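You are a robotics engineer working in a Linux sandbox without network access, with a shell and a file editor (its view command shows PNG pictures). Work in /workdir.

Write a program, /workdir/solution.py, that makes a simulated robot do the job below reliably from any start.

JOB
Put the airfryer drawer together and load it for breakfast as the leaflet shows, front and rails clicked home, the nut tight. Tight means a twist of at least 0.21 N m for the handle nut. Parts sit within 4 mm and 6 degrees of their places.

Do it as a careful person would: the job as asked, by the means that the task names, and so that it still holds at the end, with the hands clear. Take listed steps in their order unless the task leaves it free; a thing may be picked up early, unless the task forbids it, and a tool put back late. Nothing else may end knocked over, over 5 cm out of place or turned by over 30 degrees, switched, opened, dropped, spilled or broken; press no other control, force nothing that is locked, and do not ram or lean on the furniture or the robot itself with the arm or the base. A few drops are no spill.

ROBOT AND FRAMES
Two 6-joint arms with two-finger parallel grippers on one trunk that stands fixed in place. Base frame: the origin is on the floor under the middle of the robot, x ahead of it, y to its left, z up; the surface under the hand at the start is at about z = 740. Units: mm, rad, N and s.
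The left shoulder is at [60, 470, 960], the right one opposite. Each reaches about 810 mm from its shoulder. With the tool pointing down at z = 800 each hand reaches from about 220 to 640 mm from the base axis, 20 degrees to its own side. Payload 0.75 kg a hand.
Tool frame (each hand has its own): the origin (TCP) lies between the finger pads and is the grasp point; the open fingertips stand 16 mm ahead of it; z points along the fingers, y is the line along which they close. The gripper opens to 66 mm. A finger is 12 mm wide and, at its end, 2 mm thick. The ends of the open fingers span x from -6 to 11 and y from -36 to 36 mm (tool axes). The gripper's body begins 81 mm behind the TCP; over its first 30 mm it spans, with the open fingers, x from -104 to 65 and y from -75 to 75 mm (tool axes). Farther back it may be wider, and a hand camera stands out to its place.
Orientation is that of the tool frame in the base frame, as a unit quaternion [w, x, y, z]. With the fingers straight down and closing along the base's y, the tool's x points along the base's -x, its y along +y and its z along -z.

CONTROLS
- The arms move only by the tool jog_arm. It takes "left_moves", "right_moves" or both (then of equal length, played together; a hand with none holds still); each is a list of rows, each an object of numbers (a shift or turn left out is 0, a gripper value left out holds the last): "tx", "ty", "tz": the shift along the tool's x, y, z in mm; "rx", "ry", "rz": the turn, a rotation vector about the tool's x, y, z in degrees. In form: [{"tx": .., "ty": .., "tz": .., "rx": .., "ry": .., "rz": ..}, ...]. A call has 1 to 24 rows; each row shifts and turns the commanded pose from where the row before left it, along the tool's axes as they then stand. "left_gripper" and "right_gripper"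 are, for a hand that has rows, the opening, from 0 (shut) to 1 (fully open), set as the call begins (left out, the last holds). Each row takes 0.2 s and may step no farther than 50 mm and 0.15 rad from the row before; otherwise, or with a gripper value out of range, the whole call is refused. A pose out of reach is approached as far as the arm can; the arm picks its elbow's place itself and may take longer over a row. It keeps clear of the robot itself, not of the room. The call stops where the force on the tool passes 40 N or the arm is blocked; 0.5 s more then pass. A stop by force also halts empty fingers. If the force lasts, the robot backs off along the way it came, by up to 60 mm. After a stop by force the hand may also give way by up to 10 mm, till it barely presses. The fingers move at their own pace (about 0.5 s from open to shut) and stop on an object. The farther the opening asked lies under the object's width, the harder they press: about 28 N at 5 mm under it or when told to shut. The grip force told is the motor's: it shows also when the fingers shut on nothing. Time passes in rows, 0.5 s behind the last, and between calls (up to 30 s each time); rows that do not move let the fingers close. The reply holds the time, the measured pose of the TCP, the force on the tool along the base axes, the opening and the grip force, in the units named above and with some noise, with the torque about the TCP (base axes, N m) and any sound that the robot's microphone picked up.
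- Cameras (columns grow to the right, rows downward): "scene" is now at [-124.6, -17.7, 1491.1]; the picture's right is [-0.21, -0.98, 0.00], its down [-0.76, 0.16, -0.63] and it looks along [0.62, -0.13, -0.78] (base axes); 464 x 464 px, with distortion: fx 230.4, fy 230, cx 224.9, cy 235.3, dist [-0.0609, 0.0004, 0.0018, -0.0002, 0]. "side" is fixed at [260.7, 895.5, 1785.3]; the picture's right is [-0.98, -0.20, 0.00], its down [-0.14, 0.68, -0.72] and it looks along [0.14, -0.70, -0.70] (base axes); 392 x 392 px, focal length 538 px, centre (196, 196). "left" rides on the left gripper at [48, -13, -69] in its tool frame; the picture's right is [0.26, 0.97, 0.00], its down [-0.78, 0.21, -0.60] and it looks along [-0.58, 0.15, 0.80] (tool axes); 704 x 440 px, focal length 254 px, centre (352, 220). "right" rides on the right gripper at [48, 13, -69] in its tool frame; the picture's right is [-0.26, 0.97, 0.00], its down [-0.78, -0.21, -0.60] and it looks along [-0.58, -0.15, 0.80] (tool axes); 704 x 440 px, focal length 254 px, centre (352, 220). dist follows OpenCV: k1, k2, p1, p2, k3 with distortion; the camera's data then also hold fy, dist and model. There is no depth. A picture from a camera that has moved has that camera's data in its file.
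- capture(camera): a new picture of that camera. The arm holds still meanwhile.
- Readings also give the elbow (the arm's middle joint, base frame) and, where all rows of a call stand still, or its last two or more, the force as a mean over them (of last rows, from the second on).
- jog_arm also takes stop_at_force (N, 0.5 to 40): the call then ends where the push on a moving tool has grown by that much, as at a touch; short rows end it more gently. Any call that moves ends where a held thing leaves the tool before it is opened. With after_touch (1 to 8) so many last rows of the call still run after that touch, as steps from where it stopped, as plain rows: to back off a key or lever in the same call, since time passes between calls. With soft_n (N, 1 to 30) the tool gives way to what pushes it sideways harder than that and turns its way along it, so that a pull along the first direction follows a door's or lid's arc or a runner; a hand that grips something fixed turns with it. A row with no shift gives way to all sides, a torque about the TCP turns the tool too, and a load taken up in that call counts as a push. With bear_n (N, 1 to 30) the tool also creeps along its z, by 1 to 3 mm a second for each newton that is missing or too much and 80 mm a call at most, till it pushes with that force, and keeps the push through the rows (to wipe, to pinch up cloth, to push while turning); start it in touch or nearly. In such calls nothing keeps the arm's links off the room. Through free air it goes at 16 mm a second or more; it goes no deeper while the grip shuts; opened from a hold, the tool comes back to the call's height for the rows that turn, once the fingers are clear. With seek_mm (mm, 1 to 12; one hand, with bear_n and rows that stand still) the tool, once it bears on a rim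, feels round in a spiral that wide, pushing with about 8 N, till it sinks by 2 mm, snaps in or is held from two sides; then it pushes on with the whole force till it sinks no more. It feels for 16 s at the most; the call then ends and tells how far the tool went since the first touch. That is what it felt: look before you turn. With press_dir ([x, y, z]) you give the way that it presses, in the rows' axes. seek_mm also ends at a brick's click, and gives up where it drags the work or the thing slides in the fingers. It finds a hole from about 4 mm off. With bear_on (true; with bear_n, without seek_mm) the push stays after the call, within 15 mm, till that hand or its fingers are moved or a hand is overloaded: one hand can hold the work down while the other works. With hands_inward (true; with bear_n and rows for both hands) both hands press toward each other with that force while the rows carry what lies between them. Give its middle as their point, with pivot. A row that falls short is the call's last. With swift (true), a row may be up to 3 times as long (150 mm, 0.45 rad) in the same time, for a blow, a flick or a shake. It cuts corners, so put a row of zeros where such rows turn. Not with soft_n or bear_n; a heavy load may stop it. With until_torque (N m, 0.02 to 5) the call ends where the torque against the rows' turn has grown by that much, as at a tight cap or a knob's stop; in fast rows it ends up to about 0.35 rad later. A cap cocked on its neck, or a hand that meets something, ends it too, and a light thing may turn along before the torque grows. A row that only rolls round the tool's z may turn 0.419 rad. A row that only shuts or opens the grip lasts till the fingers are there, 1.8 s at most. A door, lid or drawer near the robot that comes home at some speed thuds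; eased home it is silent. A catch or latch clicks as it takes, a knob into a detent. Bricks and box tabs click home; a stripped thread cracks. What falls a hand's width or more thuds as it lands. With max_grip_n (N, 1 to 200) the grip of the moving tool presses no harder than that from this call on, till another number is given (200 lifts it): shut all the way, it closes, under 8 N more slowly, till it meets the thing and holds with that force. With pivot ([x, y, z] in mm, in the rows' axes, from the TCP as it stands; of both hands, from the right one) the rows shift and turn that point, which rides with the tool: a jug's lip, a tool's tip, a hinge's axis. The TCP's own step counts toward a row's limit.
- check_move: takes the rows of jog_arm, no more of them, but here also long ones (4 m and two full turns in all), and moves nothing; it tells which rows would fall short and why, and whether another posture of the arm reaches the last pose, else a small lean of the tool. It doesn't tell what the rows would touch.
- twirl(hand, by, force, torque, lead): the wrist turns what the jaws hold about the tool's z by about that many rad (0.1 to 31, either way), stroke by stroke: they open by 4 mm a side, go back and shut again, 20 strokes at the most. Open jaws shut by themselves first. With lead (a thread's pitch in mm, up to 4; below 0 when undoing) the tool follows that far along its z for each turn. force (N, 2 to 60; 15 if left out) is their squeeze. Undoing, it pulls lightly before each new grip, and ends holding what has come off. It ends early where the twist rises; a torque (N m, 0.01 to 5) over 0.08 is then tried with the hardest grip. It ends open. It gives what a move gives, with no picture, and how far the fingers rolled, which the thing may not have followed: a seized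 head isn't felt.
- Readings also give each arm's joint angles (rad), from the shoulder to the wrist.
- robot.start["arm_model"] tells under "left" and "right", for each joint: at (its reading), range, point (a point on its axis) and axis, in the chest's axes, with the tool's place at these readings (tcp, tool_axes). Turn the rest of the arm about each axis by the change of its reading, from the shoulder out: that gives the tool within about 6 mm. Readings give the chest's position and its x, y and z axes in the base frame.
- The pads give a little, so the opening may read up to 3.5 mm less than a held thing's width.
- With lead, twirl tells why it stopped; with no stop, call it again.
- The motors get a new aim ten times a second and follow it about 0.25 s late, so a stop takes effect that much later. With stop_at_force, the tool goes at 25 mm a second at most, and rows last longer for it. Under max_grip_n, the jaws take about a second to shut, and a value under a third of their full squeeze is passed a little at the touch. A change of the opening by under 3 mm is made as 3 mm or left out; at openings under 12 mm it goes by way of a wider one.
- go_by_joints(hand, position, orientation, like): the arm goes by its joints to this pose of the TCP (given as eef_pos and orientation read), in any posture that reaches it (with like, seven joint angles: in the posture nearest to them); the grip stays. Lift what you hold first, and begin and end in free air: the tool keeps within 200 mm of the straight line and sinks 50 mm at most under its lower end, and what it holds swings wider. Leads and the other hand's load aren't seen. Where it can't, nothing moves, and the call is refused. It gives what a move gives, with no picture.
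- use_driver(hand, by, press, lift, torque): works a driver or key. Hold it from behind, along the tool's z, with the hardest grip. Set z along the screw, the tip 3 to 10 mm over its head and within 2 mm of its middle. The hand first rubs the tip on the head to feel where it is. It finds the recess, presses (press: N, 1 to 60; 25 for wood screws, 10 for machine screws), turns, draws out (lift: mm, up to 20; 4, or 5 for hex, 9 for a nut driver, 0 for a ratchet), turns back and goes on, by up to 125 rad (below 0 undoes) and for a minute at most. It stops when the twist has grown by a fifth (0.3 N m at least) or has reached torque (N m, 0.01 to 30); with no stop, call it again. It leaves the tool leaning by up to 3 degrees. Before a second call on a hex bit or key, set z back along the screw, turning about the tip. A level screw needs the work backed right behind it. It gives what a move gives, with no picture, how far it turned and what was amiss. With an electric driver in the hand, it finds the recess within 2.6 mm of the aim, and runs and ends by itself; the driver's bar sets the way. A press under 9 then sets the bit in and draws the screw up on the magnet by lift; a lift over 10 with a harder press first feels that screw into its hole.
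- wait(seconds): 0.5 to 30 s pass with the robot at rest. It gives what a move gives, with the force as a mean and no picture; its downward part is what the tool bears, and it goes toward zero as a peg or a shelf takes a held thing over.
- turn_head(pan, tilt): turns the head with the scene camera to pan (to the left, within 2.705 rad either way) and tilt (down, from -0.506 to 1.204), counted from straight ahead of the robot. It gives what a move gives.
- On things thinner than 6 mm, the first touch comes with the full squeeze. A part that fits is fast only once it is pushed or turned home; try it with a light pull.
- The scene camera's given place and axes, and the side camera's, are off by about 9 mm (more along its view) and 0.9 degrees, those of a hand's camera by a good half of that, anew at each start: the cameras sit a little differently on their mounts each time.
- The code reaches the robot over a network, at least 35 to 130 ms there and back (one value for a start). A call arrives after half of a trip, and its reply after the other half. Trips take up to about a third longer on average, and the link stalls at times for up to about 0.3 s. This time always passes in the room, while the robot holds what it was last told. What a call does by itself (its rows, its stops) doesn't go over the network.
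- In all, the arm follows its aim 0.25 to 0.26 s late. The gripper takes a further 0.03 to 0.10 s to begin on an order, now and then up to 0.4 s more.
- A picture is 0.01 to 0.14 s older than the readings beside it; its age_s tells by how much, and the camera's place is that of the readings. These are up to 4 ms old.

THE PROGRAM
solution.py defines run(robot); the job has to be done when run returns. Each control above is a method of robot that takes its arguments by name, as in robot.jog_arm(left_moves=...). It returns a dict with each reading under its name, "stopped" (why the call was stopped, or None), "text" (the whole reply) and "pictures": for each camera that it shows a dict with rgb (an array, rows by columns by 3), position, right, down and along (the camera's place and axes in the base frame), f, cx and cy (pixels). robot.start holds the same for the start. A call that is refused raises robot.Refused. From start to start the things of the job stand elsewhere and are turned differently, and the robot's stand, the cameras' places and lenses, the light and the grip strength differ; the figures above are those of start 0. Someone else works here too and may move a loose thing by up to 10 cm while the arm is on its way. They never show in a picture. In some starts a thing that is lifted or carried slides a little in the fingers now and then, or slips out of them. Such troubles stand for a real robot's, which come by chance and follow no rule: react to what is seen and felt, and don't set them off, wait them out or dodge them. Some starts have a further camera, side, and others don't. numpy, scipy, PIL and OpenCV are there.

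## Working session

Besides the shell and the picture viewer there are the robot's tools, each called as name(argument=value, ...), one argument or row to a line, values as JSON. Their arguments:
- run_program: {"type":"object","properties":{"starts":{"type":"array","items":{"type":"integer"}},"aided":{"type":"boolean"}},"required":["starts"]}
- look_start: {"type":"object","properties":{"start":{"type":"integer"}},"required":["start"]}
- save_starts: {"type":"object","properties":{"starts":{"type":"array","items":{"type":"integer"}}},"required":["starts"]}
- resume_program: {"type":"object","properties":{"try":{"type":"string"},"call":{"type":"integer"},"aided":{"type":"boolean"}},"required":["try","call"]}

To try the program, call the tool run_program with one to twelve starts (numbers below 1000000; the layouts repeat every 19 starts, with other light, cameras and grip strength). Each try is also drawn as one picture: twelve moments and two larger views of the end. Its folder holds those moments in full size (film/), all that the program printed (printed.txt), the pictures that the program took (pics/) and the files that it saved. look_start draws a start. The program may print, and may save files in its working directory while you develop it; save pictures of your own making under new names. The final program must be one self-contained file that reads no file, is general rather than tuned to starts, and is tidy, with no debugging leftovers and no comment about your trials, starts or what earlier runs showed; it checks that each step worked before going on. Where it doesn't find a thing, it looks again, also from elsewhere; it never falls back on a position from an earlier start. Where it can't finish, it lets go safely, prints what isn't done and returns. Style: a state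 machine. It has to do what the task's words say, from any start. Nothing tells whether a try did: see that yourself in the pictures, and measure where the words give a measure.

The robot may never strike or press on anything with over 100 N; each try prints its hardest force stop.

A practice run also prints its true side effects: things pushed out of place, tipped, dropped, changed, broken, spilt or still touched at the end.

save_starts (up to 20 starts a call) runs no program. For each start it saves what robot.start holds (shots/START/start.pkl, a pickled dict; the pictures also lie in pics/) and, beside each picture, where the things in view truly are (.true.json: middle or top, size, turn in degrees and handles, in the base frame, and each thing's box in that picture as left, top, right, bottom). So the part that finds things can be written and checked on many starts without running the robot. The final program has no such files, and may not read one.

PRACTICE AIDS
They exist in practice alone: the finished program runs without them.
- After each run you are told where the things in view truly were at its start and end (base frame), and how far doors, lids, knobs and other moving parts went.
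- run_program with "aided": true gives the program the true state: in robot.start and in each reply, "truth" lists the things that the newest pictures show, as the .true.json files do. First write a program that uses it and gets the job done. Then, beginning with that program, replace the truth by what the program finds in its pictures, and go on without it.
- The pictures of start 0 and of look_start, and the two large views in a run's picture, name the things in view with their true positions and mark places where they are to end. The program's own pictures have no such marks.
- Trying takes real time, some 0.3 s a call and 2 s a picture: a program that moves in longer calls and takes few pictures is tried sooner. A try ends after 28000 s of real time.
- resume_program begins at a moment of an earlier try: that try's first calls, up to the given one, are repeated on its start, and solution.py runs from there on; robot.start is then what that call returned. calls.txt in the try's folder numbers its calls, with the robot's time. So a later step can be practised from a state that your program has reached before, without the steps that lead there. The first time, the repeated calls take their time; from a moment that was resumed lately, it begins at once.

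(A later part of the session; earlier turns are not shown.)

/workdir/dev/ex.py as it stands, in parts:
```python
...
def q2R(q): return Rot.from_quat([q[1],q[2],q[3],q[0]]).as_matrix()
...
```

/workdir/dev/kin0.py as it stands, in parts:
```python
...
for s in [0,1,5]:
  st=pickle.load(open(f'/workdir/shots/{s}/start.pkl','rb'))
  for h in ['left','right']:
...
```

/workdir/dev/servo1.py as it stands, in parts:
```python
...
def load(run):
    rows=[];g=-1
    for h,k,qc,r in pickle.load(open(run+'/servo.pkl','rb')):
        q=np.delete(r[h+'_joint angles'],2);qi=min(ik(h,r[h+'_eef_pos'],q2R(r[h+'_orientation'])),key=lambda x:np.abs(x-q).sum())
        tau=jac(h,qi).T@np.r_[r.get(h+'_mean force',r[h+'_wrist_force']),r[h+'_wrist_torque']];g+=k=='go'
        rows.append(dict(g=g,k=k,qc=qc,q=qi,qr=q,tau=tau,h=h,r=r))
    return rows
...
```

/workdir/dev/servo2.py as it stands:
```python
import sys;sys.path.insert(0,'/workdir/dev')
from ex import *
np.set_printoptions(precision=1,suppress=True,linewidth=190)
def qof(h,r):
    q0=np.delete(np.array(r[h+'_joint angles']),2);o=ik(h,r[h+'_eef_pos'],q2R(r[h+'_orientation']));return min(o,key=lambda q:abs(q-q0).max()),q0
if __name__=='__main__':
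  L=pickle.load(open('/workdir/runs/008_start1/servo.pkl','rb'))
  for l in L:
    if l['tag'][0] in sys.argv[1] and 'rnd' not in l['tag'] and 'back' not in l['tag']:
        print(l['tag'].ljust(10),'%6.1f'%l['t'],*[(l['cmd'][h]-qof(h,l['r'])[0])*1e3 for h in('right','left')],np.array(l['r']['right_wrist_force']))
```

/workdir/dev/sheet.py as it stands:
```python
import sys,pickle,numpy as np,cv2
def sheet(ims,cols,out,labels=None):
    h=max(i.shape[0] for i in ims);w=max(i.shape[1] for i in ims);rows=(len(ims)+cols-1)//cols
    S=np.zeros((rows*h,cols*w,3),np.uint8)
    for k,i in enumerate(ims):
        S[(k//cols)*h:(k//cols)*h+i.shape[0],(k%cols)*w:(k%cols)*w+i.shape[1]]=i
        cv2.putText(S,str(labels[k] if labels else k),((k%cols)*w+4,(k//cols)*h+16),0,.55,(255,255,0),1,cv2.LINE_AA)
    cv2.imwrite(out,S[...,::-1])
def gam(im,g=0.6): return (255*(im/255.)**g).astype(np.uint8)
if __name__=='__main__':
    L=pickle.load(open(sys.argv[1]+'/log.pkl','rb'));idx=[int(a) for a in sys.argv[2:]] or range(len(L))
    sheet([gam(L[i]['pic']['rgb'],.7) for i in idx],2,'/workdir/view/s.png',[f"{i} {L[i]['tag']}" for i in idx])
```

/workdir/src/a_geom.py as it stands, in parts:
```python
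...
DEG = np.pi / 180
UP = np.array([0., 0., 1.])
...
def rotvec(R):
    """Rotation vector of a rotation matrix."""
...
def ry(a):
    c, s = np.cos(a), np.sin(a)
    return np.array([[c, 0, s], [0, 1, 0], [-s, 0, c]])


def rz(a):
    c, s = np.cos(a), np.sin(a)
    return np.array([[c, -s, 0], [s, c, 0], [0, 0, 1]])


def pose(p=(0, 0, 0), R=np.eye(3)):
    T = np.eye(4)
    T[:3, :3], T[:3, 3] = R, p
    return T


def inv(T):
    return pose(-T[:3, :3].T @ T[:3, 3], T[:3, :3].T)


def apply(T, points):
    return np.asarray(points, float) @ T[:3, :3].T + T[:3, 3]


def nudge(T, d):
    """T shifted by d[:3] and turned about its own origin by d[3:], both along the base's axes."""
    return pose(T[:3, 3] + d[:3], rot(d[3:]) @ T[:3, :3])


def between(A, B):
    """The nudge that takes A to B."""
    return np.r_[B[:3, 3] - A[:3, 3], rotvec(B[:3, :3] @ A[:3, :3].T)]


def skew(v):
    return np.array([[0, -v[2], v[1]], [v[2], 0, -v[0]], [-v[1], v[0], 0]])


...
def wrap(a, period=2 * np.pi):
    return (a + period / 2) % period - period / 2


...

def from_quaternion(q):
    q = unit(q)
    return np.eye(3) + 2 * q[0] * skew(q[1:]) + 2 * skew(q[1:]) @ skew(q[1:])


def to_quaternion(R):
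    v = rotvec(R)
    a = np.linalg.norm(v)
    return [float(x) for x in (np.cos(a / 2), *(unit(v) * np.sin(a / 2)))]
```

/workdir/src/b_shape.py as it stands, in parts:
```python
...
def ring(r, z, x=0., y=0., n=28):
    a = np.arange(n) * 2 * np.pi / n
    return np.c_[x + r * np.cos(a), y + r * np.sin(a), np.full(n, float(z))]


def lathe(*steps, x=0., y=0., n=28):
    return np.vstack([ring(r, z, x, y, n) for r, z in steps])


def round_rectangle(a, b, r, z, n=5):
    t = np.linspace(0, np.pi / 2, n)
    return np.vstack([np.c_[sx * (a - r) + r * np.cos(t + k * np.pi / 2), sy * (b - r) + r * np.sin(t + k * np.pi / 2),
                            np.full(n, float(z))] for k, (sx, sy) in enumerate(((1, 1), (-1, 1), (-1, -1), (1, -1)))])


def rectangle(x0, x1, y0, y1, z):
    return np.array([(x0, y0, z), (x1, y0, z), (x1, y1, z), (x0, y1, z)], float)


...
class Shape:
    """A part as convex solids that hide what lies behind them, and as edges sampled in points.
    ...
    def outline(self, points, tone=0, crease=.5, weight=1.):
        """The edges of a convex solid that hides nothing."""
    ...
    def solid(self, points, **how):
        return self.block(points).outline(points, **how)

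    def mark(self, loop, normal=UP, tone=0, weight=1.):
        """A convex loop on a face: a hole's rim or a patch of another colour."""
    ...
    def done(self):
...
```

```bash
cd /workdir; cat > /tmp/a.py <<'E'
import sys;sys.path.insert(0,'/workdir/dev')
from servo2 import *
np.set_printoptions(precision=0)
L=pickle.load(open('/workdir/runs/009_start1/servo.pkl','rb'));h='right';pp=None
Q0={h:qof(h,L[0]['r'])[1] for h in('left','right')}
for l in L:
        r=l['r']
        print(l['tag'][:7].ljust(7),*['%3.0f'%x for x in (qof(h,r)[1]-Q0[h])*1e3],r[h+'_eef_pos'],*['%3.0f'%x for x in (qof('left',r)[1]-Q0['left'])*1e3])
E
python3 /tmp/a.py
```

```text
0 go      0   0   0   0   0   0 [428.7, -250.0, 926.8]   0   0   0   0   0   0
w         0   4   7   0  -3  -4 [427.7, -251.2, 923.3]  -1  -7   4   0   0  -2
zero      0   5   7   0  -3  -4 [427.7, -251.3, 923.2]  -1  -7   4   0   2  -2
zero      0   5   7   0  -3  -4 [427.7, -251.3, 923.2]  -1  -7   4   0   2  -2
zero      0   5   7   0  -3  -4 [427.7, -251.3, 923.2]  -1  -7   4   0   2  -2
zero      0   5   7   0  -3  -4 [427.7, -251.3, 923.1]  -1  -7   4   0   2  -2
zero      0   5   7   0  -3  -4 [427.7, -251.3, 923.1]  -1  -7   4   0   2  -2
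zero      0   5   7   0  -3  -4 [427.7, -251.3, 923.1]  -1  -7   4   0   2  -2
zero      0   5   7   0  -3  -4 [427.7, -251.3, 923.0]  -1  -7   4   0   2  -2
zero      0   5   7   0  -3  -4 [427.7, -251.3, 923.0]  -1  -7   4   0   2  -2
zero      0   5   7   0  -3  -4 [427.7, -251.3, 923.0]  -1  -7   4   0   2  -2
zero      0   5   7   0  -3  -4 [427.7, -251.3, 922.9]  -1  -7   4   0   2  -2
tiny      0   5   7   0  -3  -4 [427.7, -251.3, 922.9]  -1  -7   4   0   2  -2
tiny      0   5   7   0  -3  -4 [427.7, -251.3, 922.9]  -1  -7   4   0   2  -2
tiny      0   5   7   0  -3  -4 [427.7, -251.4, 922.8]  -1  -7   4   0   2  -2
tiny      0   5   7   0  -3  -4 [427.7, -251.4, 922.8]  -1  -9   4   0   2  -2
tiny      0   5   7   0  -3  -4 [427.7, -251.4, 922.8]  -1  -9   4   0   2  -2
tiny      0   5   7   0  -3  -4 [427.7, -251.4, 922.8]  -1  -9   4   0   2  -2
tiny      0   5   7   0  -3  -4 [427.8, -251.5, 922.9]  -1  -9   4   0   2  -2
tiny      0   5   7   0  -3  -4 [427.8, -251.5, 922.9]  -1  -9   4   0   2  -2
tiny      0   5   7   0  -3  -4 [427.8, -251.5, 922.9]  -1  -9   4   0   2  -2
tiny      0   5   7   0  -3  -4 [427.8, -251.5, 922.9]  -1  -9   4   0   2  -2
waist     0   5   7   0  -3  -4 [427.8, -251.5, 922.8]  -1  -9   4   0   2  -2
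waist     0   5   7   0  -3  -4 [427.7, -251.5, 922.8]  -1  -9   4   0   0  -2
waist     0   5   7   0  -3  -4 [427.8, -251.7, 922.7]  -1  -9   4   0   2  -2
waist     0   5   7   0  -3  -4 [427.8, -251.6, 922.7]  -1  -9   4   0   2  -2
waist     0   5   7   0  -3  -4 [427.8, -251.6, 922.7]  -1  -9   4   0   2  -2
waist     1   5   7   0  -3  -4 [427.3, -250.5, 922.5]  -1  -9   4   0   2  -2
waist     1   5   7   0  -3  -4 [427.2, -250.5, 922.5]  -1  -9   4   0   2  -2
waist     1   5   7   0  -3  -4 [427.2, -250.4, 922.5]  -1  -9   4   0  -2  -2
waist     1   5   9   2  -8  -9 [427.1, -249.8, 922.0]   0  -9   4   0  -2  -2
waist     3   5   9   0  -7  -9 [427.0, -250.1, 922.0]   0  -9   4   0  -2  -2
waist     3   5   9   0  -7  -9 [426.9, -250.0, 921.9]   2  -9   4   0  -2  -2
waist     5   5   9   0  -7  -9 [426.6, -249.2, 922.0]   4  -9   4   0  -2  -2
waist     7   5   9   0  -5  -9 [425.8, -248.8, 922.0]   4 -10   6   0  -2  -2
waist     8   5   9   0  -5  -9 [425.7, -248.5, 922.1]   6 -10   6   0  -2  -2
waist    10   5   9   0  -5  -7 [425.1, -247.6, 922.0]   6 -10   6   0  -3  -2
waist    10   5   9   4  -5 -12 [424.8, -247.1, 922.0]   6 -10   6   4  -2  -4
waist    10   5   9   4  -5 -12 [424.8, -247.1, 922.1]   7 -10   6   4   0  -4
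waist    10   5   9   4  -5 -12 [425.0, -247.1, 921.8]   7 -10   6   4   2  -4
waist    10   5   9   4  -5 -12 [425.0, -247.1, 921.8]   9 -10   6   4   0  -4
waist    10   5   9   4  -5 -12 [424.9, -246.9, 921.8]   9 -10   6   4   0  -4
waist    12   5   9   2  -3 -12 [424.2, -246.4, 921.9]  11 -10   6   4   0  -4
waist    14   5   9   2  -3 -12 [424.2, -246.3, 922.0]  13 -10   6   4  -5  -4
waist    14   7   9   2  -3 -12 [424.2, -246.2, 922.0]  14 -10   6   4   4  -4
waist    17   7   9   2  -3 -12 [423.4, -244.8, 921.8]  14 -10   6   4   4  -4
pitch    17   7   9   2  -3 -12 [423.4, -244.8, 921.8]  14 -10   6   4   4  -4
pitch    17   7   9   2  -3 -12 [423.4, -244.8, 921.8]  14 -10   6   4   4  -4
pitch    17   7   9   2  -3 -12 [423.3, -244.7, 921.8]  14 -10   6   4   4  -4
pitch    17   7   9   2  -3 -12 [423.3, -244.7, 921.8]  14 -10   6   4   4  -4
pitch    17   7   9   2  -3 -12 [423.3, -244.7, 921.7]  16 -10   6   4   4  -4
pitch    17   7   9   2  -3 -12 [423.2, -244.7, 921.7]  16 -10   6   4   2  -4
pitch    17   7   9   2  -3 -12 [423.1, -244.8, 921.6]  16 -10   6   4   2  -4
pitch    17   5  10   2  -3 -12 [423.0, -244.8, 921.5]  16 -10   6   2   7  -4
pitch    17   5  10   2  -3 -12 [423.0, -244.8, 921.5]  16 -10   6   2   7  -4
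pitch    17   5  10   2   6 -12 [421.2, -245.7, 921.7]  16 -10   6   2   7  -4
pitch    17   5  10   2   6 -12 [421.1, -245.7, 921.8]  16 -12   6   2   7  -4
pitch    17   5  10   2   6 -12 [421.1, -245.7, 921.8]  16 -12   6   2   7  -4
pitch    17   5  10   2   6 -12 [421.1, -245.7, 921.8]  16 -12   6   2   7  -4
pitch    17   5  10   2   6 -12 [421.1, -245.6, 921.7]  16 -12   7   2   5  -4
pitch    17   5  10   2   6 -12 [421.1, -245.6, 921.7]  16 -12   7   2   5  -4
pitch    17   5  10   2   6 -12 [421.1, -245.6, 921.7]  16 -12   7   0   9  -4
pitchS   17   5  10   2   6 -12 [421.0, -245.6, 921.6]  18 -12   9   0  11  -4
pitchS   19   5  10   2   6 -12 [421.0, -245.5, 921.6]  18 -12   9   0  11  -4
pitchS   19   5  10   2   6 -12 [421.0, -245.5, 921.6]  18 -12   7   0  11  -4
pitchS   19   5  10   2   6 -12 [420.9, -245.4, 921.6]  18 -12   7   0  12  -4
pitchS   19   5  10   2   6 -12 [420.9, -245.4, 921.6]  18 -12   7   0  12  -4
pitchS   19   5  10   2   7 -12 [420.7, -245.5, 921.7]  18 -12   7   0  14  -4
pitchS   19   7   9   2   7 -12 [420.8, -245.4, 921.8]  18 -12   7   0   7  -4
pitchS   19   7   9   2   7 -12 [420.9, -245.3, 922.0]  18 -12   7   0   7  -4
pitchS   19   7   9   2   7 -12 [421.1, -245.2, 922.1]  18 -12   7   0   7  -4
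pitchS   19   7   9   2  -1 -12 [422.6, -244.4, 922.0]  18 -12   7   0   7  -4
pitchS   19   7   9   2  -1 -11 [422.7, -244.4, 921.9]  18 -12   6   0   7  -4
pitchS   19   7   9   2  -1 -11 [422.6, -244.4, 921.8]  18 -12   6   0   7  -4
pitchS   19   7   9   2  -1 -11 [422.5, -244.4, 921.7]  20 -12   6   0   0  -4
pitchS   19   7   9   2  -1 -11 [422.5, -244.4, 921.7]  20 -12   6   0   0  -4
pitchS   19   7   9   2  -1 -11 [422.6, -244.4, 921.8]  20 -12   7   0   0  -4
pitchS   19   7   9   2  -1 -11 [422.6, -244.3, 921.8]  20 -12   7   0   0  -4
shoulde  19   7   9   2  -3 -11 [422.8, -244.2, 921.8]  20 -12   7   0  -3  -4
shoulde  19   7   9   2  -5 -11 [423.0, -243.9, 921.8]  20 -10   7   0   4  -4
shoulde  19  11   9   2  -7 -11 [423.2, -243.8, 919.8]  20 -10   7   0  -2  -4
shoulde  19  12   9   4  -8 -11 [423.4, -243.7, 919.5]  20  -7   7   0  -3  -4
shoulde  19  18   9  -1  -7  -9 [423.4, -244.6, 916.8]  20  -5   7   0  -5  -4
shoulde  19  19   9  -1 -10  -9 [423.8, -244.2, 916.0]  20   5   7   0   7  -4
shoulde  19  26  10   4  -8  -9 [422.7, -243.8, 913.3]  20   7   6   0   5  -4
shoulde  19  30  10  -1  -8  -9 [422.9, -244.6, 911.4]  20  11   6   0   0  -4
shoulde  19  32  10  -1 -10  -9 [423.0, -244.5, 910.9]  20  14   6   0  -3  -4
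shoulde  19  39  10   4  -8  -9 [421.7, -244.0, 907.8]  20  16   6   0  -5  -4
shoulde  19  47  10  -1  -5  -9 [421.1, -245.3, 904.3]  20  28   6   0   4  -4
shoulde  19  47  10  -1  -8  -9 [421.6, -244.9, 904.1]  20  28   6   0   2  -4
```

```bash
cd /workdir
python3 - <<'E'
import pickle,numpy as np,cv2,sys
sys.path.insert(0,'dev')
p,W,Cs=pickle.load(open('dev/fit1.pkl','rb'));print({k:round(v,1) for k,v in p.items()})
lines,Cs,D=pickle.load(open('dev/fin1.pkl','rb'))
from sheet import *
ims=[gam(D[0][1][k][1],.45) for k in(0,2)]+[gam(D[1][1][k][1],.45) for k in(0,3)]
sheet(ims,2,'view/s.png');print([w for w,_ in D[0][1]])
st=pickle.load(open('shots/0/start.pkl','rb'));print({k:v for k,v in st['pictures']['scene'].items() if k!='rgb'},{k:v for k,v in st['pictures']['right'].items() if k!='rgb'});print(st['text'][:1500])
E
```

```text
{'pa': 94.9, 'pb': 80.0, 'pr': 11.4, 'ph': 77.5, 'pw': 3, 'pf': 7.0, 'lx': 118.1, 'ly': 61.7, 'lz': 9.6, 'tx': 107.5, 'tt': 2.1, 'ty': 40.1, 'tw': 11.7, 'tz': 35.4, 'gx': 82.8, 'gw': 1.4, 'gz': 77.8, 'fx': 9.7, 'fh': 83.9, 'bx': 37.4, 'by': 13.4, 'bz0': 22.8, 'bz1': 44.1, 'sx': 26.4, 'sr': 2.8, 'sz': 73.9, 'stz0': 71.8, 'stz1': 79.1, 'sty': 80.4, 'hx0': -14, 'hx1': 20.7, 'hw': 12.3, 'hr': 3.7, 'hp0': 30.7, 'hp1': 78.7, 'hpw': 8.0, 'hz': 17.8, 'hhz': 17.8, 'nr': 14.8, 'nh': 14.7, 'nhr': 3.2, 'rc': 16.0, 'rt': 1.9, 'rn': 2.9, 'rnw': 6.9, 'rnz': 21.1, 'rp': 40.2, 'rs': 2, 'rsz': 12, 'qz': 15.0, 'qt': 3.2, 'qx': 45.2, 'qy': 36.1, 'qr': 21.7, 'kx': 3.8, 'ky': 14.6, 'mr0': 18.8, 'mr1': 19.0, 'mz1': 22.0, 'mr2': 24.1, 'mri': 24.0, 'sl': 59.9, 'sg0': -103.5, 'sg1': -86.9, 'srr': 1.7, 'rkx': 78, 'rkw': 5, 'rky0': -424, 'rky1': -264, 'hrr': 5.0}
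[66.1, 50.0, 32.9, 17.1]
{'position': array([-124.6,  -17.7, 1491.1]), 'right': array([-0.2092, -0.9779,  0.    ]), 'down': array([-0.7582,  0.1622, -0.6316]), 'along': array([ 0.6176, -0.1322, -0.7753]), 'f': 230.4, 'cx': 224.9, 'cy': 235.3, 'fy': 230.0, 'dist': array([-0.0609,  0.0004,  0.0018, -0.0002,  0.    ]), 'model': 'radial', 'age_s': 0.032} {'position': array([ 306.4, -210.5, 1097.9]), 'right': array([ 0.25  ,  0.9682, -0.0144]), 'down': array([ 0.7858, -0.1942,  0.5872]), 'along': array([ 0.5657, -0.1581, -0.8093]), 'f': 254.5, 'cx': 352.0, 'cy': 220.0, 'age_s': 0.027}
clock: 0.0
left_eef_pos: [284.3, 53.1, 1041.4]
left_orientation: [-0.006, 0.001, 1.0, 0.01]
left_wrist_force: [0.3, -0.4, 0.4]
left_wrist_torque: [-0.02, -0.01, 0.0]
left_grip_width: 66.1
left_grip_force: 0.1
left_joint angles: [1.077, 0.435, 0.0, 1.023, 0.002, 1.709, 1.073]
left_elbow: [144.9, 311.1, 1207.1]
right_eef_pos: [352.6, -223.0, 1028.2]
right_orientation: [-0.007, -0.002, 1.0, -0.005]
right_wrist_force: [-0.2, -0.6, -0.1]
right_wrist_torque: [-0.02, 0.0, -0.02]
right_grip_width: 66.1
right_grip_force: 0.1
right_joint angles: [0.7, 0.094, 0.0, 1.56, 0.002, 1.506, 0.695]
right_elbow: [126.9, -414.0, 1253.1]
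chest position: [-0.0, 0.0, 959.9]
chest axes: [[1.0, 0.0004, 0.0], [-0.0004, 1.0, 0.0], [0.0, 0.0, 1.0]]
head pan, tilt: [-0.211, 0.887]
```

View /workdir/view/s.png

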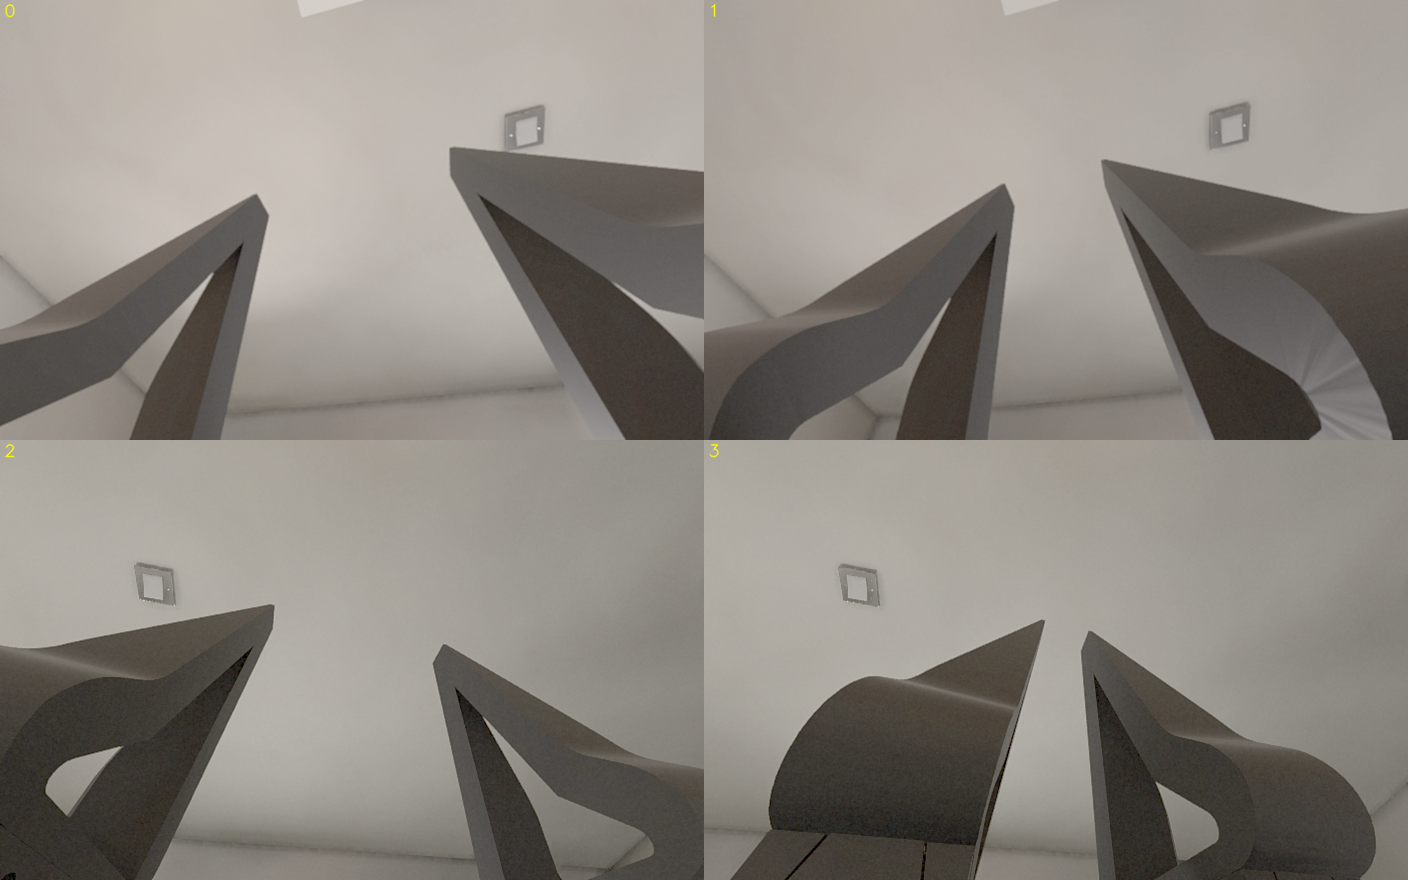

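```bash
cd /workdir; cat > src/c_parts.py <<'E'
# ---------------------------------------------------------------- the parts, each with its origin at its foot

TABLE_TOP, BOARD_TOP = 740., 748.
BOARD_HALF = np.array([450., 165.])


def pan_shape():
    s = Shape(4.).outline(np.vstack([round_rectangle(95 - k, 80 - k, 11.5 - k, z)
                                     for k, z in ((7, 0), (2.1, 2.1), (0, 7), (0, 77.6))]), tone=-1)
    for k in (1, -1):
        s.block(box(-86.5, 86.5, k * 79.5, k * 77.5, 3, 77.6)).block(box(k * 94.5, k * 92.5, -71.5, 71.5, 3, 77.6))
        s.solid(box(105.5, 109.5, k * 28.2, k * 51.8, 9.8, 35.4))
        for j in (1, -1):
            s.block([(j * x, k * y, z) for x, y in ((94.5, 71.5), (91.5, 76.5), (86.5, 79.5), (86.5, 77.5), (92.5, 71.5))
                     for z in (3, 77.6)])
            s.block(box(j * 81.2, j * 84.6, k * 77, k * 80, 77.6, 83))
    return s.block(box(-92.5, 92.5, -77.5, 77.5, 2, 3)).solid(box(93, 118, -62, 62, 0, 9.8), tone=-1).done()


def front_shape():
    s = Shape(4.).solid(box(-9.8, 9.8, -85, 85, 0, 84), tone=-1).solid(box(9, 37.5, -13.5, 13.5, 22.5, 44), tone=-1)
    s.solid(lathe((2.8, 44), (2.8, 74), x=26.4, n=12), crease=0)
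    return s.mark([(10, y, z) for y, z in ((-80, 72), (80, 72), (80, 79), (-80, 79))], (1, 0, 0), tone=1).done()


def handle_shape():
    shaft = np.vstack([round_rectangle(12.2 - k, 8.9 - k, 5 - k, x, n=4)[:, [2, 0, 1]] + [0, 0, 8.9]
                       for x, k in ((20, 0), (81, 0), (84.5, 1.5), (86, 4.7))])
    s = Shape(3.).solid(box(-14, 20.7, -14, 14, 0, 17.8), tone=-1).solid(shaft, tone=-1, crease=0)
    s.mark(ring(3.7, 17.8, n=12), tone=-1).mark(ring(3.7, 0, n=12), -UP, tone=-1)
    return s.mark(rectangle(30.7, 78.7, -8, 8, 18), tone=-1).done()


def nut_shape():
    s = Shape(3.).solid(lathe((14.7, 0), (14.7, 14.7)))
    return s.mark(ring(3.2, 14.7, n=12), tone=-1).mark(ring(3.2, 0, n=12), -UP, tone=-1).done()


def plate_shape():
    s = Shape(4.).solid(box(-88, 88, -73, 73, 12, 15)).solid(box(-3.9, 3.9, -14.6, 14.6, 15, 50), tone=-1)
    for i, j in itertools.product((1, -1), repeat=2):
        s.mark(ring(21.7, 15, 45 * i, 36 * j)).block(box(78 * i, 82 * i, 63 * j, 67 * j, 0, 12))
    return s.done()


def mould_shape():
    return Shape(3.).solid(lathe((18.8, 0), (19, 22))).solid(lathe((19, 22), (24.1, 40))).done()


def rail_shape():
    s = Shape(3.).solid(box(-80, 80, -5.5, 5.5, 0, 16))
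    for a, b in zip((None, -60, -20, 20, 60), (-60, -20, 20, 60, None)):
        side = [(-80, 16), (-80, 26)] if a is None else [(a + 3, 16), (a + 3, 21), (a + 7, 26)]
        side += [(80, 16), (80, 26)] if b is None else [(b - 3, 16), (b - 3, 21), (b - 7, 26)]
        s.solid([(x, y, z) for x, z in side for y in (-1.9, 1.9)])
    return s.done()


def spit_shape():
    """Unlike the other parts, a spit has its origin on its axis, which is y."""
    def along_y(*steps, n):
        return lathe(*steps, n=n)[:, [0, 2, 1]]
    s = Shape(4.).solid(along_y((5, -60), (9, -57.5), (11, -53), (11, 53), (9, 57.5), (5, 60), n=20), crease=0)
    return s.solid(along_y((1.7, -87), (1.7, 104), n=8)).solid(along_y((4, -103.5), (4, -87), n=12), tone=-1).done()


def board_shape():
    """The board, with its origin on its top, and the two bars of the rack for the spits."""
    s = Shape(10.).solid(box(-450, 450, -165, 165, -8, 0), crease=0)
    return s.block(box(262, 428, -84, -74, 0, 23)).block(box(262, 428, 66, 76, 0, 23)).done()


def finger_shape(k):
    """The finger on the side k of the tool's y, with the grip shut."""
    def section(z, x0, x1, inner, outer):
        return [(x, k * y, z) for x in (x0, x1) for y in (inner, outer)]
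    s = Shape().block(section(16, -3.4, 6.4, 0, 1.8) + section(-28, -19, 15.3, 4.3, 21))
    s.block(section(-28, -19, 15.3, 4.3, 21) + section(-40, -24, 21, 5, 32) + section(-81, -32, 24, 7, 42))
    return s.done()


def wrist_shape():
    s = Shape().block(box(-104, 65, -75, 75, -111, -81)).block(box(-50, 50, -55, 55, -230, -111))
    return s.block(box(32, 66, -30, 30, -85, -62)).done()


FINGERS = {k: finger_shape(k) for k in (1, -1)}
WRIST = wrist_shape()

# Straight edges of a finger as its camera sees them: two ends, and the way from the dark side to the light one.
FINGER_EDGES = np.array([[(6.4, .05, 16), (-3.4, .05, 16), (0, 0, 1)],
                         [(-4.02, .21, 14), (-19.67, 4.48, -30), (-1, 0, 0)],
                         [(6.86, 2.66, 14), (14.69, 19.72, -25), (1, 0, 0)],
                         [(.78, 2.21, -5), (6.51, 4.86, -33), (1, 0, 0)],
                         [(-1.05, 2.24, -5), (-9.85, 4.59, -30), (-1, 0, 0)]])

SHAPES = {'pan': pan_shape(), 'front': front_shape(), 'handle': handle_shape(), 'nut': nut_shape(),
          'plate': plate_shape(), 'mould': mould_shape(), 'rail': rail_shape(), 'spit': spit_shape(),
          'board': board_shape()}
E
cat > src/d_arm.py <<'E'
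# ---------------------------------------------------------------- an arm: kinematics and friction

UPPER_ARM, FOREARM, HAND = np.array([59.55, 0., 300.]), 300., 199.8
JOINT_LOW = np.array([-3., -1.75, .1, -2.6, .12, -3.])
JOINT_HIGH = np.array([3., 1.18, 3.05, 2.6, 2.15, 3.])
DOWN = np.diag([-1., 1., -1.])
OPEN = 66.


class Trouble(Exception):
    """A step didn't go as planned."""


class Arm:
    """One arm, in the terms of its own readings. Its moves allow for the sag and the friction of its joints."""

    def __init__(self, rig, side):
        self.rig, self.side = rig, side
        self.sign = 1 if side == 'right' else -1
        self.shoulder = np.array([60., -470. * self.sign, 960.])
        self.q, self.width, self.aim, self.bias, self.in_step = None, OPEN, None, np.zeros(6), False

    def chain(self, q):
        """The tool's pose, and the axis of each joint with a point on it."""
        R0 = rz(q[0])
        R1 = R0 @ ry(q[1])
        R2 = R1 @ ry(q[2])
        R3 = R2 @ rz(q[3])
        R4 = R3 @ ry(q[4])
        elbow = self.shoulder + R1 @ UPPER_ARM
        wrist = elbow + R2[:, 2] * FOREARM
        return (pose(wrist + R4[:, 2] * HAND, R4 @ rz(q[5])),
                np.array([UP, R0[:, 1], R0[:, 1], R2[:, 2], R3[:, 1], R4[:, 2]]),
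                np.array([self.shoulder, self.shoulder, elbow, wrist, wrist, wrist]))

    def forward(self, q):
        return self.chain(q)[0]

    def stretch(self, T):
        """How far the wrist is from the shoulder with the tool at T."""
        return np.linalg.norm(T[:3, 3] - T[:3, 2] * HAND - self.shoulder)

    def solve(self, T, near=None):
        """The joint angles that put the tool at T; the rolls may pass their limits to stay near the given angles."""
        w = T[:3, 3] - T[:3, 2] * HAND - self.shoulder
        upper, offset = np.linalg.norm(UPPER_ARM), np.arctan2(UPPER_ARM[0], UPPER_ARM[2])
        bend = np.arccos(np.clip((w @ w - upper ** 2 - FOREARM ** 2) / (2 * upper * FOREARM), -1, 1))
        q0, q2 = np.arctan2(w[1], w[0]), bend + offset
        q1 = (np.arctan2(np.hypot(w[0], w[1]), w[2]) - offset
              - np.arctan2(FOREARM * np.sin(bend), upper + FOREARM * np.cos(bend)))
        M = (rz(q0) @ ry(q1 + q2)).T @ T[:3, :3]
        q = np.array([q0, q1, q2, np.arctan2(M[1, 2], M[0, 2]), np.arccos(np.clip(M[2, 2], -1, 1)),
                      np.arctan2(M[2, 1], -M[2, 0])])
        return q if near is None else near + wrap(q - near)

    def reaches(self, T, q, spare=0.):
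        return self.stretch(T) < 598 - spare and np.all(q > JOINT_LOW) and np.all(q < JOINT_HIGH)

    def read(self, reply):
        self.see(pose(reply[self.side + '_eef_pos'], from_quaternion(reply[self.side + '_orientation'])))
        self.width = reply[self.side + '_grip_width']
        self.force = np.array(reply[self.side + '_wrist_force'])

    def see(self, T):
        self.q = self.solve(T)

    def slack(self, q):
        """How far each joint's aim lies from it in the middle of its friction, and the half width of that."""
        upper, fore, hand = np.sin(q[1] + .196), np.sin(q[1] + q[2]), np.hypot(*self.forward(q)[:2, 2])
        shoulder, elbow = 21.5 * upper + 6.5 * fore + 3.3 * hand, 9 * fore + 4 * hand
        return (np.array([0, -shoulder, -elbow, 0, -3, 0]) / 1000,
                np.array([4.5, 4.6 + .38 * abs(shoulder), 6, 2.3, 1.2, 4.5]) / 1000)

    def rows_to(self, aims):
        """The rows that take the command through these joint angles."""
        rows = []
        for aim in aims:
            whole = between(self.forward(self.aim), self.forward(aim))
            n = int(max(np.linalg.norm(whole[:3]) / 45, np.linalg.norm(whole[3:]) / .14)) + 1
            for q in np.linspace(self.aim, aim, n + 1)[1:]:
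                step = inv(self.forward(self.aim)) @ self.forward(q)
                values = np.r_[step[:3, 3], rotvec(step[:3, :3]) / DEG]
                rows.append(dict(zip(('tx', 'ty', 'tz', 'rx', 'ry', 'rz'), map(float, values))))
                self.aim = q
        return rows

    def jog(self, rows, **how):
        """Plays rows; tells why they were stopped, if they were."""
        for k in range(0, len(rows), 24):
            stopped = self.rig.call('jog_arm', **{self.side + '_moves': rows[k:k + 24]}, **how)['stopped']
            if stopped:
                self.lose_step()
                return stopped
        return None

    def follow(self, path, settle=False, **how):
        """Goes through the joint angles of path. With settle, the joints end in the middle of their friction."""
        lean, last, aims = np.zeros(6), self.q, []
        for q in path:
            lean = np.clip(lean + (q - last) / .002, -1, 1)
            sag, band = self.slack(q)
            aims.append(q + sag + self.bias + band * lean)
            last = q
        if settle:
            aims += [aims[-1], aims[-1], aims[-1] - band * lean * [1, 1, 1, 0, 0, 0]]
        start = self.q
        stopped = self.jog(self.rows_to(aims), **how)
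        if not stopped:
            moved = np.abs(self.q - start) > .002
            self.bias += np.where(moved, .6, .3) * np.clip(path[-1] - self.q, -.03, .03) * [1, 1, 1, .5, .5, .5]
        return stopped

    def lose_step(self):
        """After the robot has changed the command by itself, it's taken to lie where the arm rests."""
        self.aim, self.bias, self.in_step = self.q + self.slack(self.q)[0], np.zeros(6), False

    def fall_in_step(self, q=None):
        """Gives the arm an absolute command, in free air."""
        q = self.q if q is None else q
        aim = q + self.slack(q)[0]
        T = self.forward(aim)
        like = np.insert(aim * [self.sign, 1, 1, self.sign, 1, self.sign], 2, 0)
        self.rig.call('go_by_joints', hand=self.side, position=T[:3, 3].tolist(),
                      orientation=to_quaternion(T[:3, :3]), like=like.tolist())
        self.aim, self.bias, self.in_step = aim, np.zeros(6), True

    def grip(self, width, squeeze=200.):
        self.jog([{'tz': 0}] * 2, **{self.side + '_gripper': float(np.clip(width / OPEN, 0, 1)), 'max_grip_n': squeeze})


class Rig:
    """The robot: both arms, and what its microphone has heard."""

    def __init__(self, robot):
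        self.robot, self.heard = robot, ''
        self.arms = {side: Arm(self, side) for side in ('left', 'right')}
        for arm in self.arms.values():
            arm.read(robot.start)
            arm.lose_step()

    def call(self, control, **arguments):
        try:
            reply = getattr(self.robot, control)(**arguments)
        except self.robot.Refused as refusal:
            raise Trouble(f'{control} was refused: {refusal}')
        for arm in self.arms.values():
            if arm.side + '_eef_pos' in reply:
                arm.read(reply)
        self.heard += str(reply.get('sound') or '')
        return reply
E
cat > src/e_world.py <<'E'
# ---------------------------------------------------------------- what is known: one Kalman filter over arms, cameras and parts

CENTRE = np.array([450., 0., 800.])


def spread(shift, turn):
    """Standard deviations of a nudge: mm and degrees, each as one number or three."""
    return np.r_[np.broadcast_to(shift, 3), np.broadcast_to(turn, 3) * DEG]


def twist(origin, R=np.eye(3)):
    """Turns a nudge about origin, along the axes R, into the same motion about CENTRE along the base's axes."""
    return np.block([[R, skew(origin - CENTRE) @ R], [np.zeros((3, 3)), R]])


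class Filter:
    """The errors of all frames as one vector, and its covariance."""

    def __init__(self):
        self.x, self.P = np.zeros(0), np.zeros((0, 0))

    def claim(self, sigma):
        n = len(self.x)
        self.x, self.P = np.pad(self.x, (0, len(sigma))), np.pad(self.P, (0, len(sigma)))
        block = slice(n, len(self.x))
        self.reset(block, sigma)
        return block

    def reset(self, block, sigma):
        self.x[block] = self.P[block] = self.P[:, block] = 0
        self.loosen(block, sigma)

    def loosen(self, block, sigma):
        self.P[block, block] += np.diag(np.square(sigma))

    def fade(self, block, keep, sigma):
        self.x[block] *= keep
        self.P[block] *= keep
        self.P[:, block] *= keep
        self.loosen(block, sigma * np.sqrt(1 - keep ** 2))


class Frame:
    """A pose that is fixed, within some error, in its parent's frame or else in the room."""

    def __init__(self, known, T, sigma, parent=None):
        self.known, self.block = known, known.claim(sigma)
        self.nominal, self.parent = T, parent

    def put(self, T, sigma, parent=None):
        self.nominal, self.parent = T, parent
        self.known.reset(self.block, sigma)

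    def loosen(self, sigma):
        self.known.loosen(self.block, sigma)

    @property
    def local(self):
        return nudge(self.nominal, self.known.x[self.block])

    @property
    def T(self):
        return self.parent.T @ self.local if self.parent else self.local

    def motion(self):
        """How the frame moves about CENTRE with each entry of the filter's vector."""
        G = self.parent.motion() if self.parent else np.zeros((6, len(self.known.x)))
        G[:, self.block] += twist(self.T[:3, 3], self.parent.T[:3, :3] if self.parent else np.eye(3))
        return G


class Hand:
    """Where an arm's tool truly is: its joints have offsets and give under their load, and a rest changes as it moves."""

    DRIFT = spread(1., .3)

    def __init__(self, known, arm):
        self.known, self.arm, self.last, self.held, self.parent = known, arm, arm.q, None, None
        self.offset = known.claim(np.array([1., 1.2, 1.2, 1.5, 1.5, 2.]) * DEG)
        self.give = known.claim(np.array([.02, .5, .4, .3, .4, .2]) * DEG)
        self.drift = known.claim(self.DRIFT)
        right, down = [-.26 * arm.sign, .97, 0], [-.78, -.21 * arm.sign, -.6]
        self.mount = pose((48, 13 * arm.sign, -69), square_up(np.c_[right, down, np.cross(right, down)]))
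        self.camera = Frame(known, self.mount, spread(5., .4), self)

    def load(self, q):
        """Each joint's load by the arm's weight, about 1 at the most."""
        T, axes, points = self.arm.chain(q)
        weight = apply(T, (-5, 0, -100))
        return np.cross(weight - points, -UP).__mul__(axes).sum(1) / [500, 500, 400, 100, 100, 10]

    def error(self, q):
        return self.known.x[self.offset] + self.known.x[self.give] * self.load(q)

    def pose_at(self, q):
        return nudge(self.arm.forward(q + self.error(q)), self.known.x[self.drift])

    def joints_for(self, T, near=None):
        """The readings at which the tool is truly at T."""
        q = self.arm.solve(nudge(T, -self.known.x[self.drift]), near)
        return q - self.error(q)

    @property
    def T(self):
        return self.pose_at(self.arm.q)

    def motion(self):
        T, axes, points = self.arm.chain(self.arm.q)
        G = np.zeros((6, len(self.known.x)))
        G[:, self.offset] = np.c_[np.cross(axes, CENTRE - points), axes].T
        G[:, self.give] = G[:, self.offset] * self.load(self.arm.q)
        G[:, self.drift] = twist(T[:3, 3])
        return G

    def catch_up(self, unsure=0.):
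        """Forgets some of the changing error, by how far the joints have gone and by what else has happened."""
        gone = np.linalg.norm((self.arm.q - self.last) * [1, 1, 1, 1, 1, .5])
        self.known.fade(self.drift, np.exp(-gone / 1.2 - unsure - .01), self.DRIFT)
        self.last = self.arm.q

    def bodies(self, T=None, width=None):
        """The shapes of the hand and their poses."""
        T, width = self.T if T is None else T, self.arm.width if width is None else width
        return [(FINGERS[k], T @ pose((0, k * width / 2, 0))) for k in (1, -1)] + [(WRIST, T)]


class Thing(Frame):
    """A part, or the board."""

    def __init__(self, known, kind, name=None):
        super().__init__(known, np.eye(4), np.zeros(6))
        self.kind, self.name, self.shape, self.found = kind, name or kind, SHAPES[kind], False

    def put(self, T, sigma, parent=None):
        super().put(T, sigma, parent)
        self.found = True
E
python3 - <<'E'
s=open('/workdir/src/a_geom.py').read()
s=s.replace('''def from_quaternion(q):''','''def square_up(M):
    """The rotation matrix nearest to M."""
    U, _, V = np.linalg.svd(M)
    return U @ V


def from_quaternion(q):''')
open('/workdir/src/a_geom.py','w').write(s)
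s=open('/workdir/src/e_world.py').read()
s=s.replace("return np.cross(weight - points, -UP).__mul__(axes).sum(1) / [500, 500, 400, 100, 100, 10]","return np.sum(np.cross(weight - points, -UP) * axes, 1) / [500, 500, 400, 100, 100, 10]")
open('/workdir/src/e_world.py','w').write(s)
import pickle,numpy as np,sys
sys.path.insert(0,'/workdir/dev')
from ex import *
for h in('left','right'):
  M=[]
  for s in range(19):
    st=pickle.load(open(f'/workdir/shots/{s}/start.pkl','rb'));p=st['pictures'][h];R=q2R(st[h+'_orientation'])
    M.append(np.r_[R.T@(p['position']-st[h+'_eef_pos']),(R.T@np.c_[p['right'],p['down'],p['along']]).T.ravel(),p['f']])
  np.set_printoptions(precision=4);print(np.mean(M,0),np.std(M,0))
E
```

```text
[ 47.7952 -12.6953 -69.3341   0.2559   0.9667   0.0001  -0.7755   0.2054  -0.597   -0.5771   0.1527   0.8022 254.5   ] [0.3658 0.2786 0.1377 0.001  0.0003 0.0011 0.0006 0.001  0.0007 0.0006 0.0011 0.0005 0.    ]
[ 47.3278  12.5907 -68.4804  -0.2567   0.9665  -0.0005  -0.7752  -0.2062  -0.5971  -0.5772  -0.1529   0.8022 254.5   ] [1.1688 0.7138 1.3935 0.0011 0.0003 0.0009 0.0006 0.001  0.0007 0.0009 0.0008 0.0005 0.    ]
```

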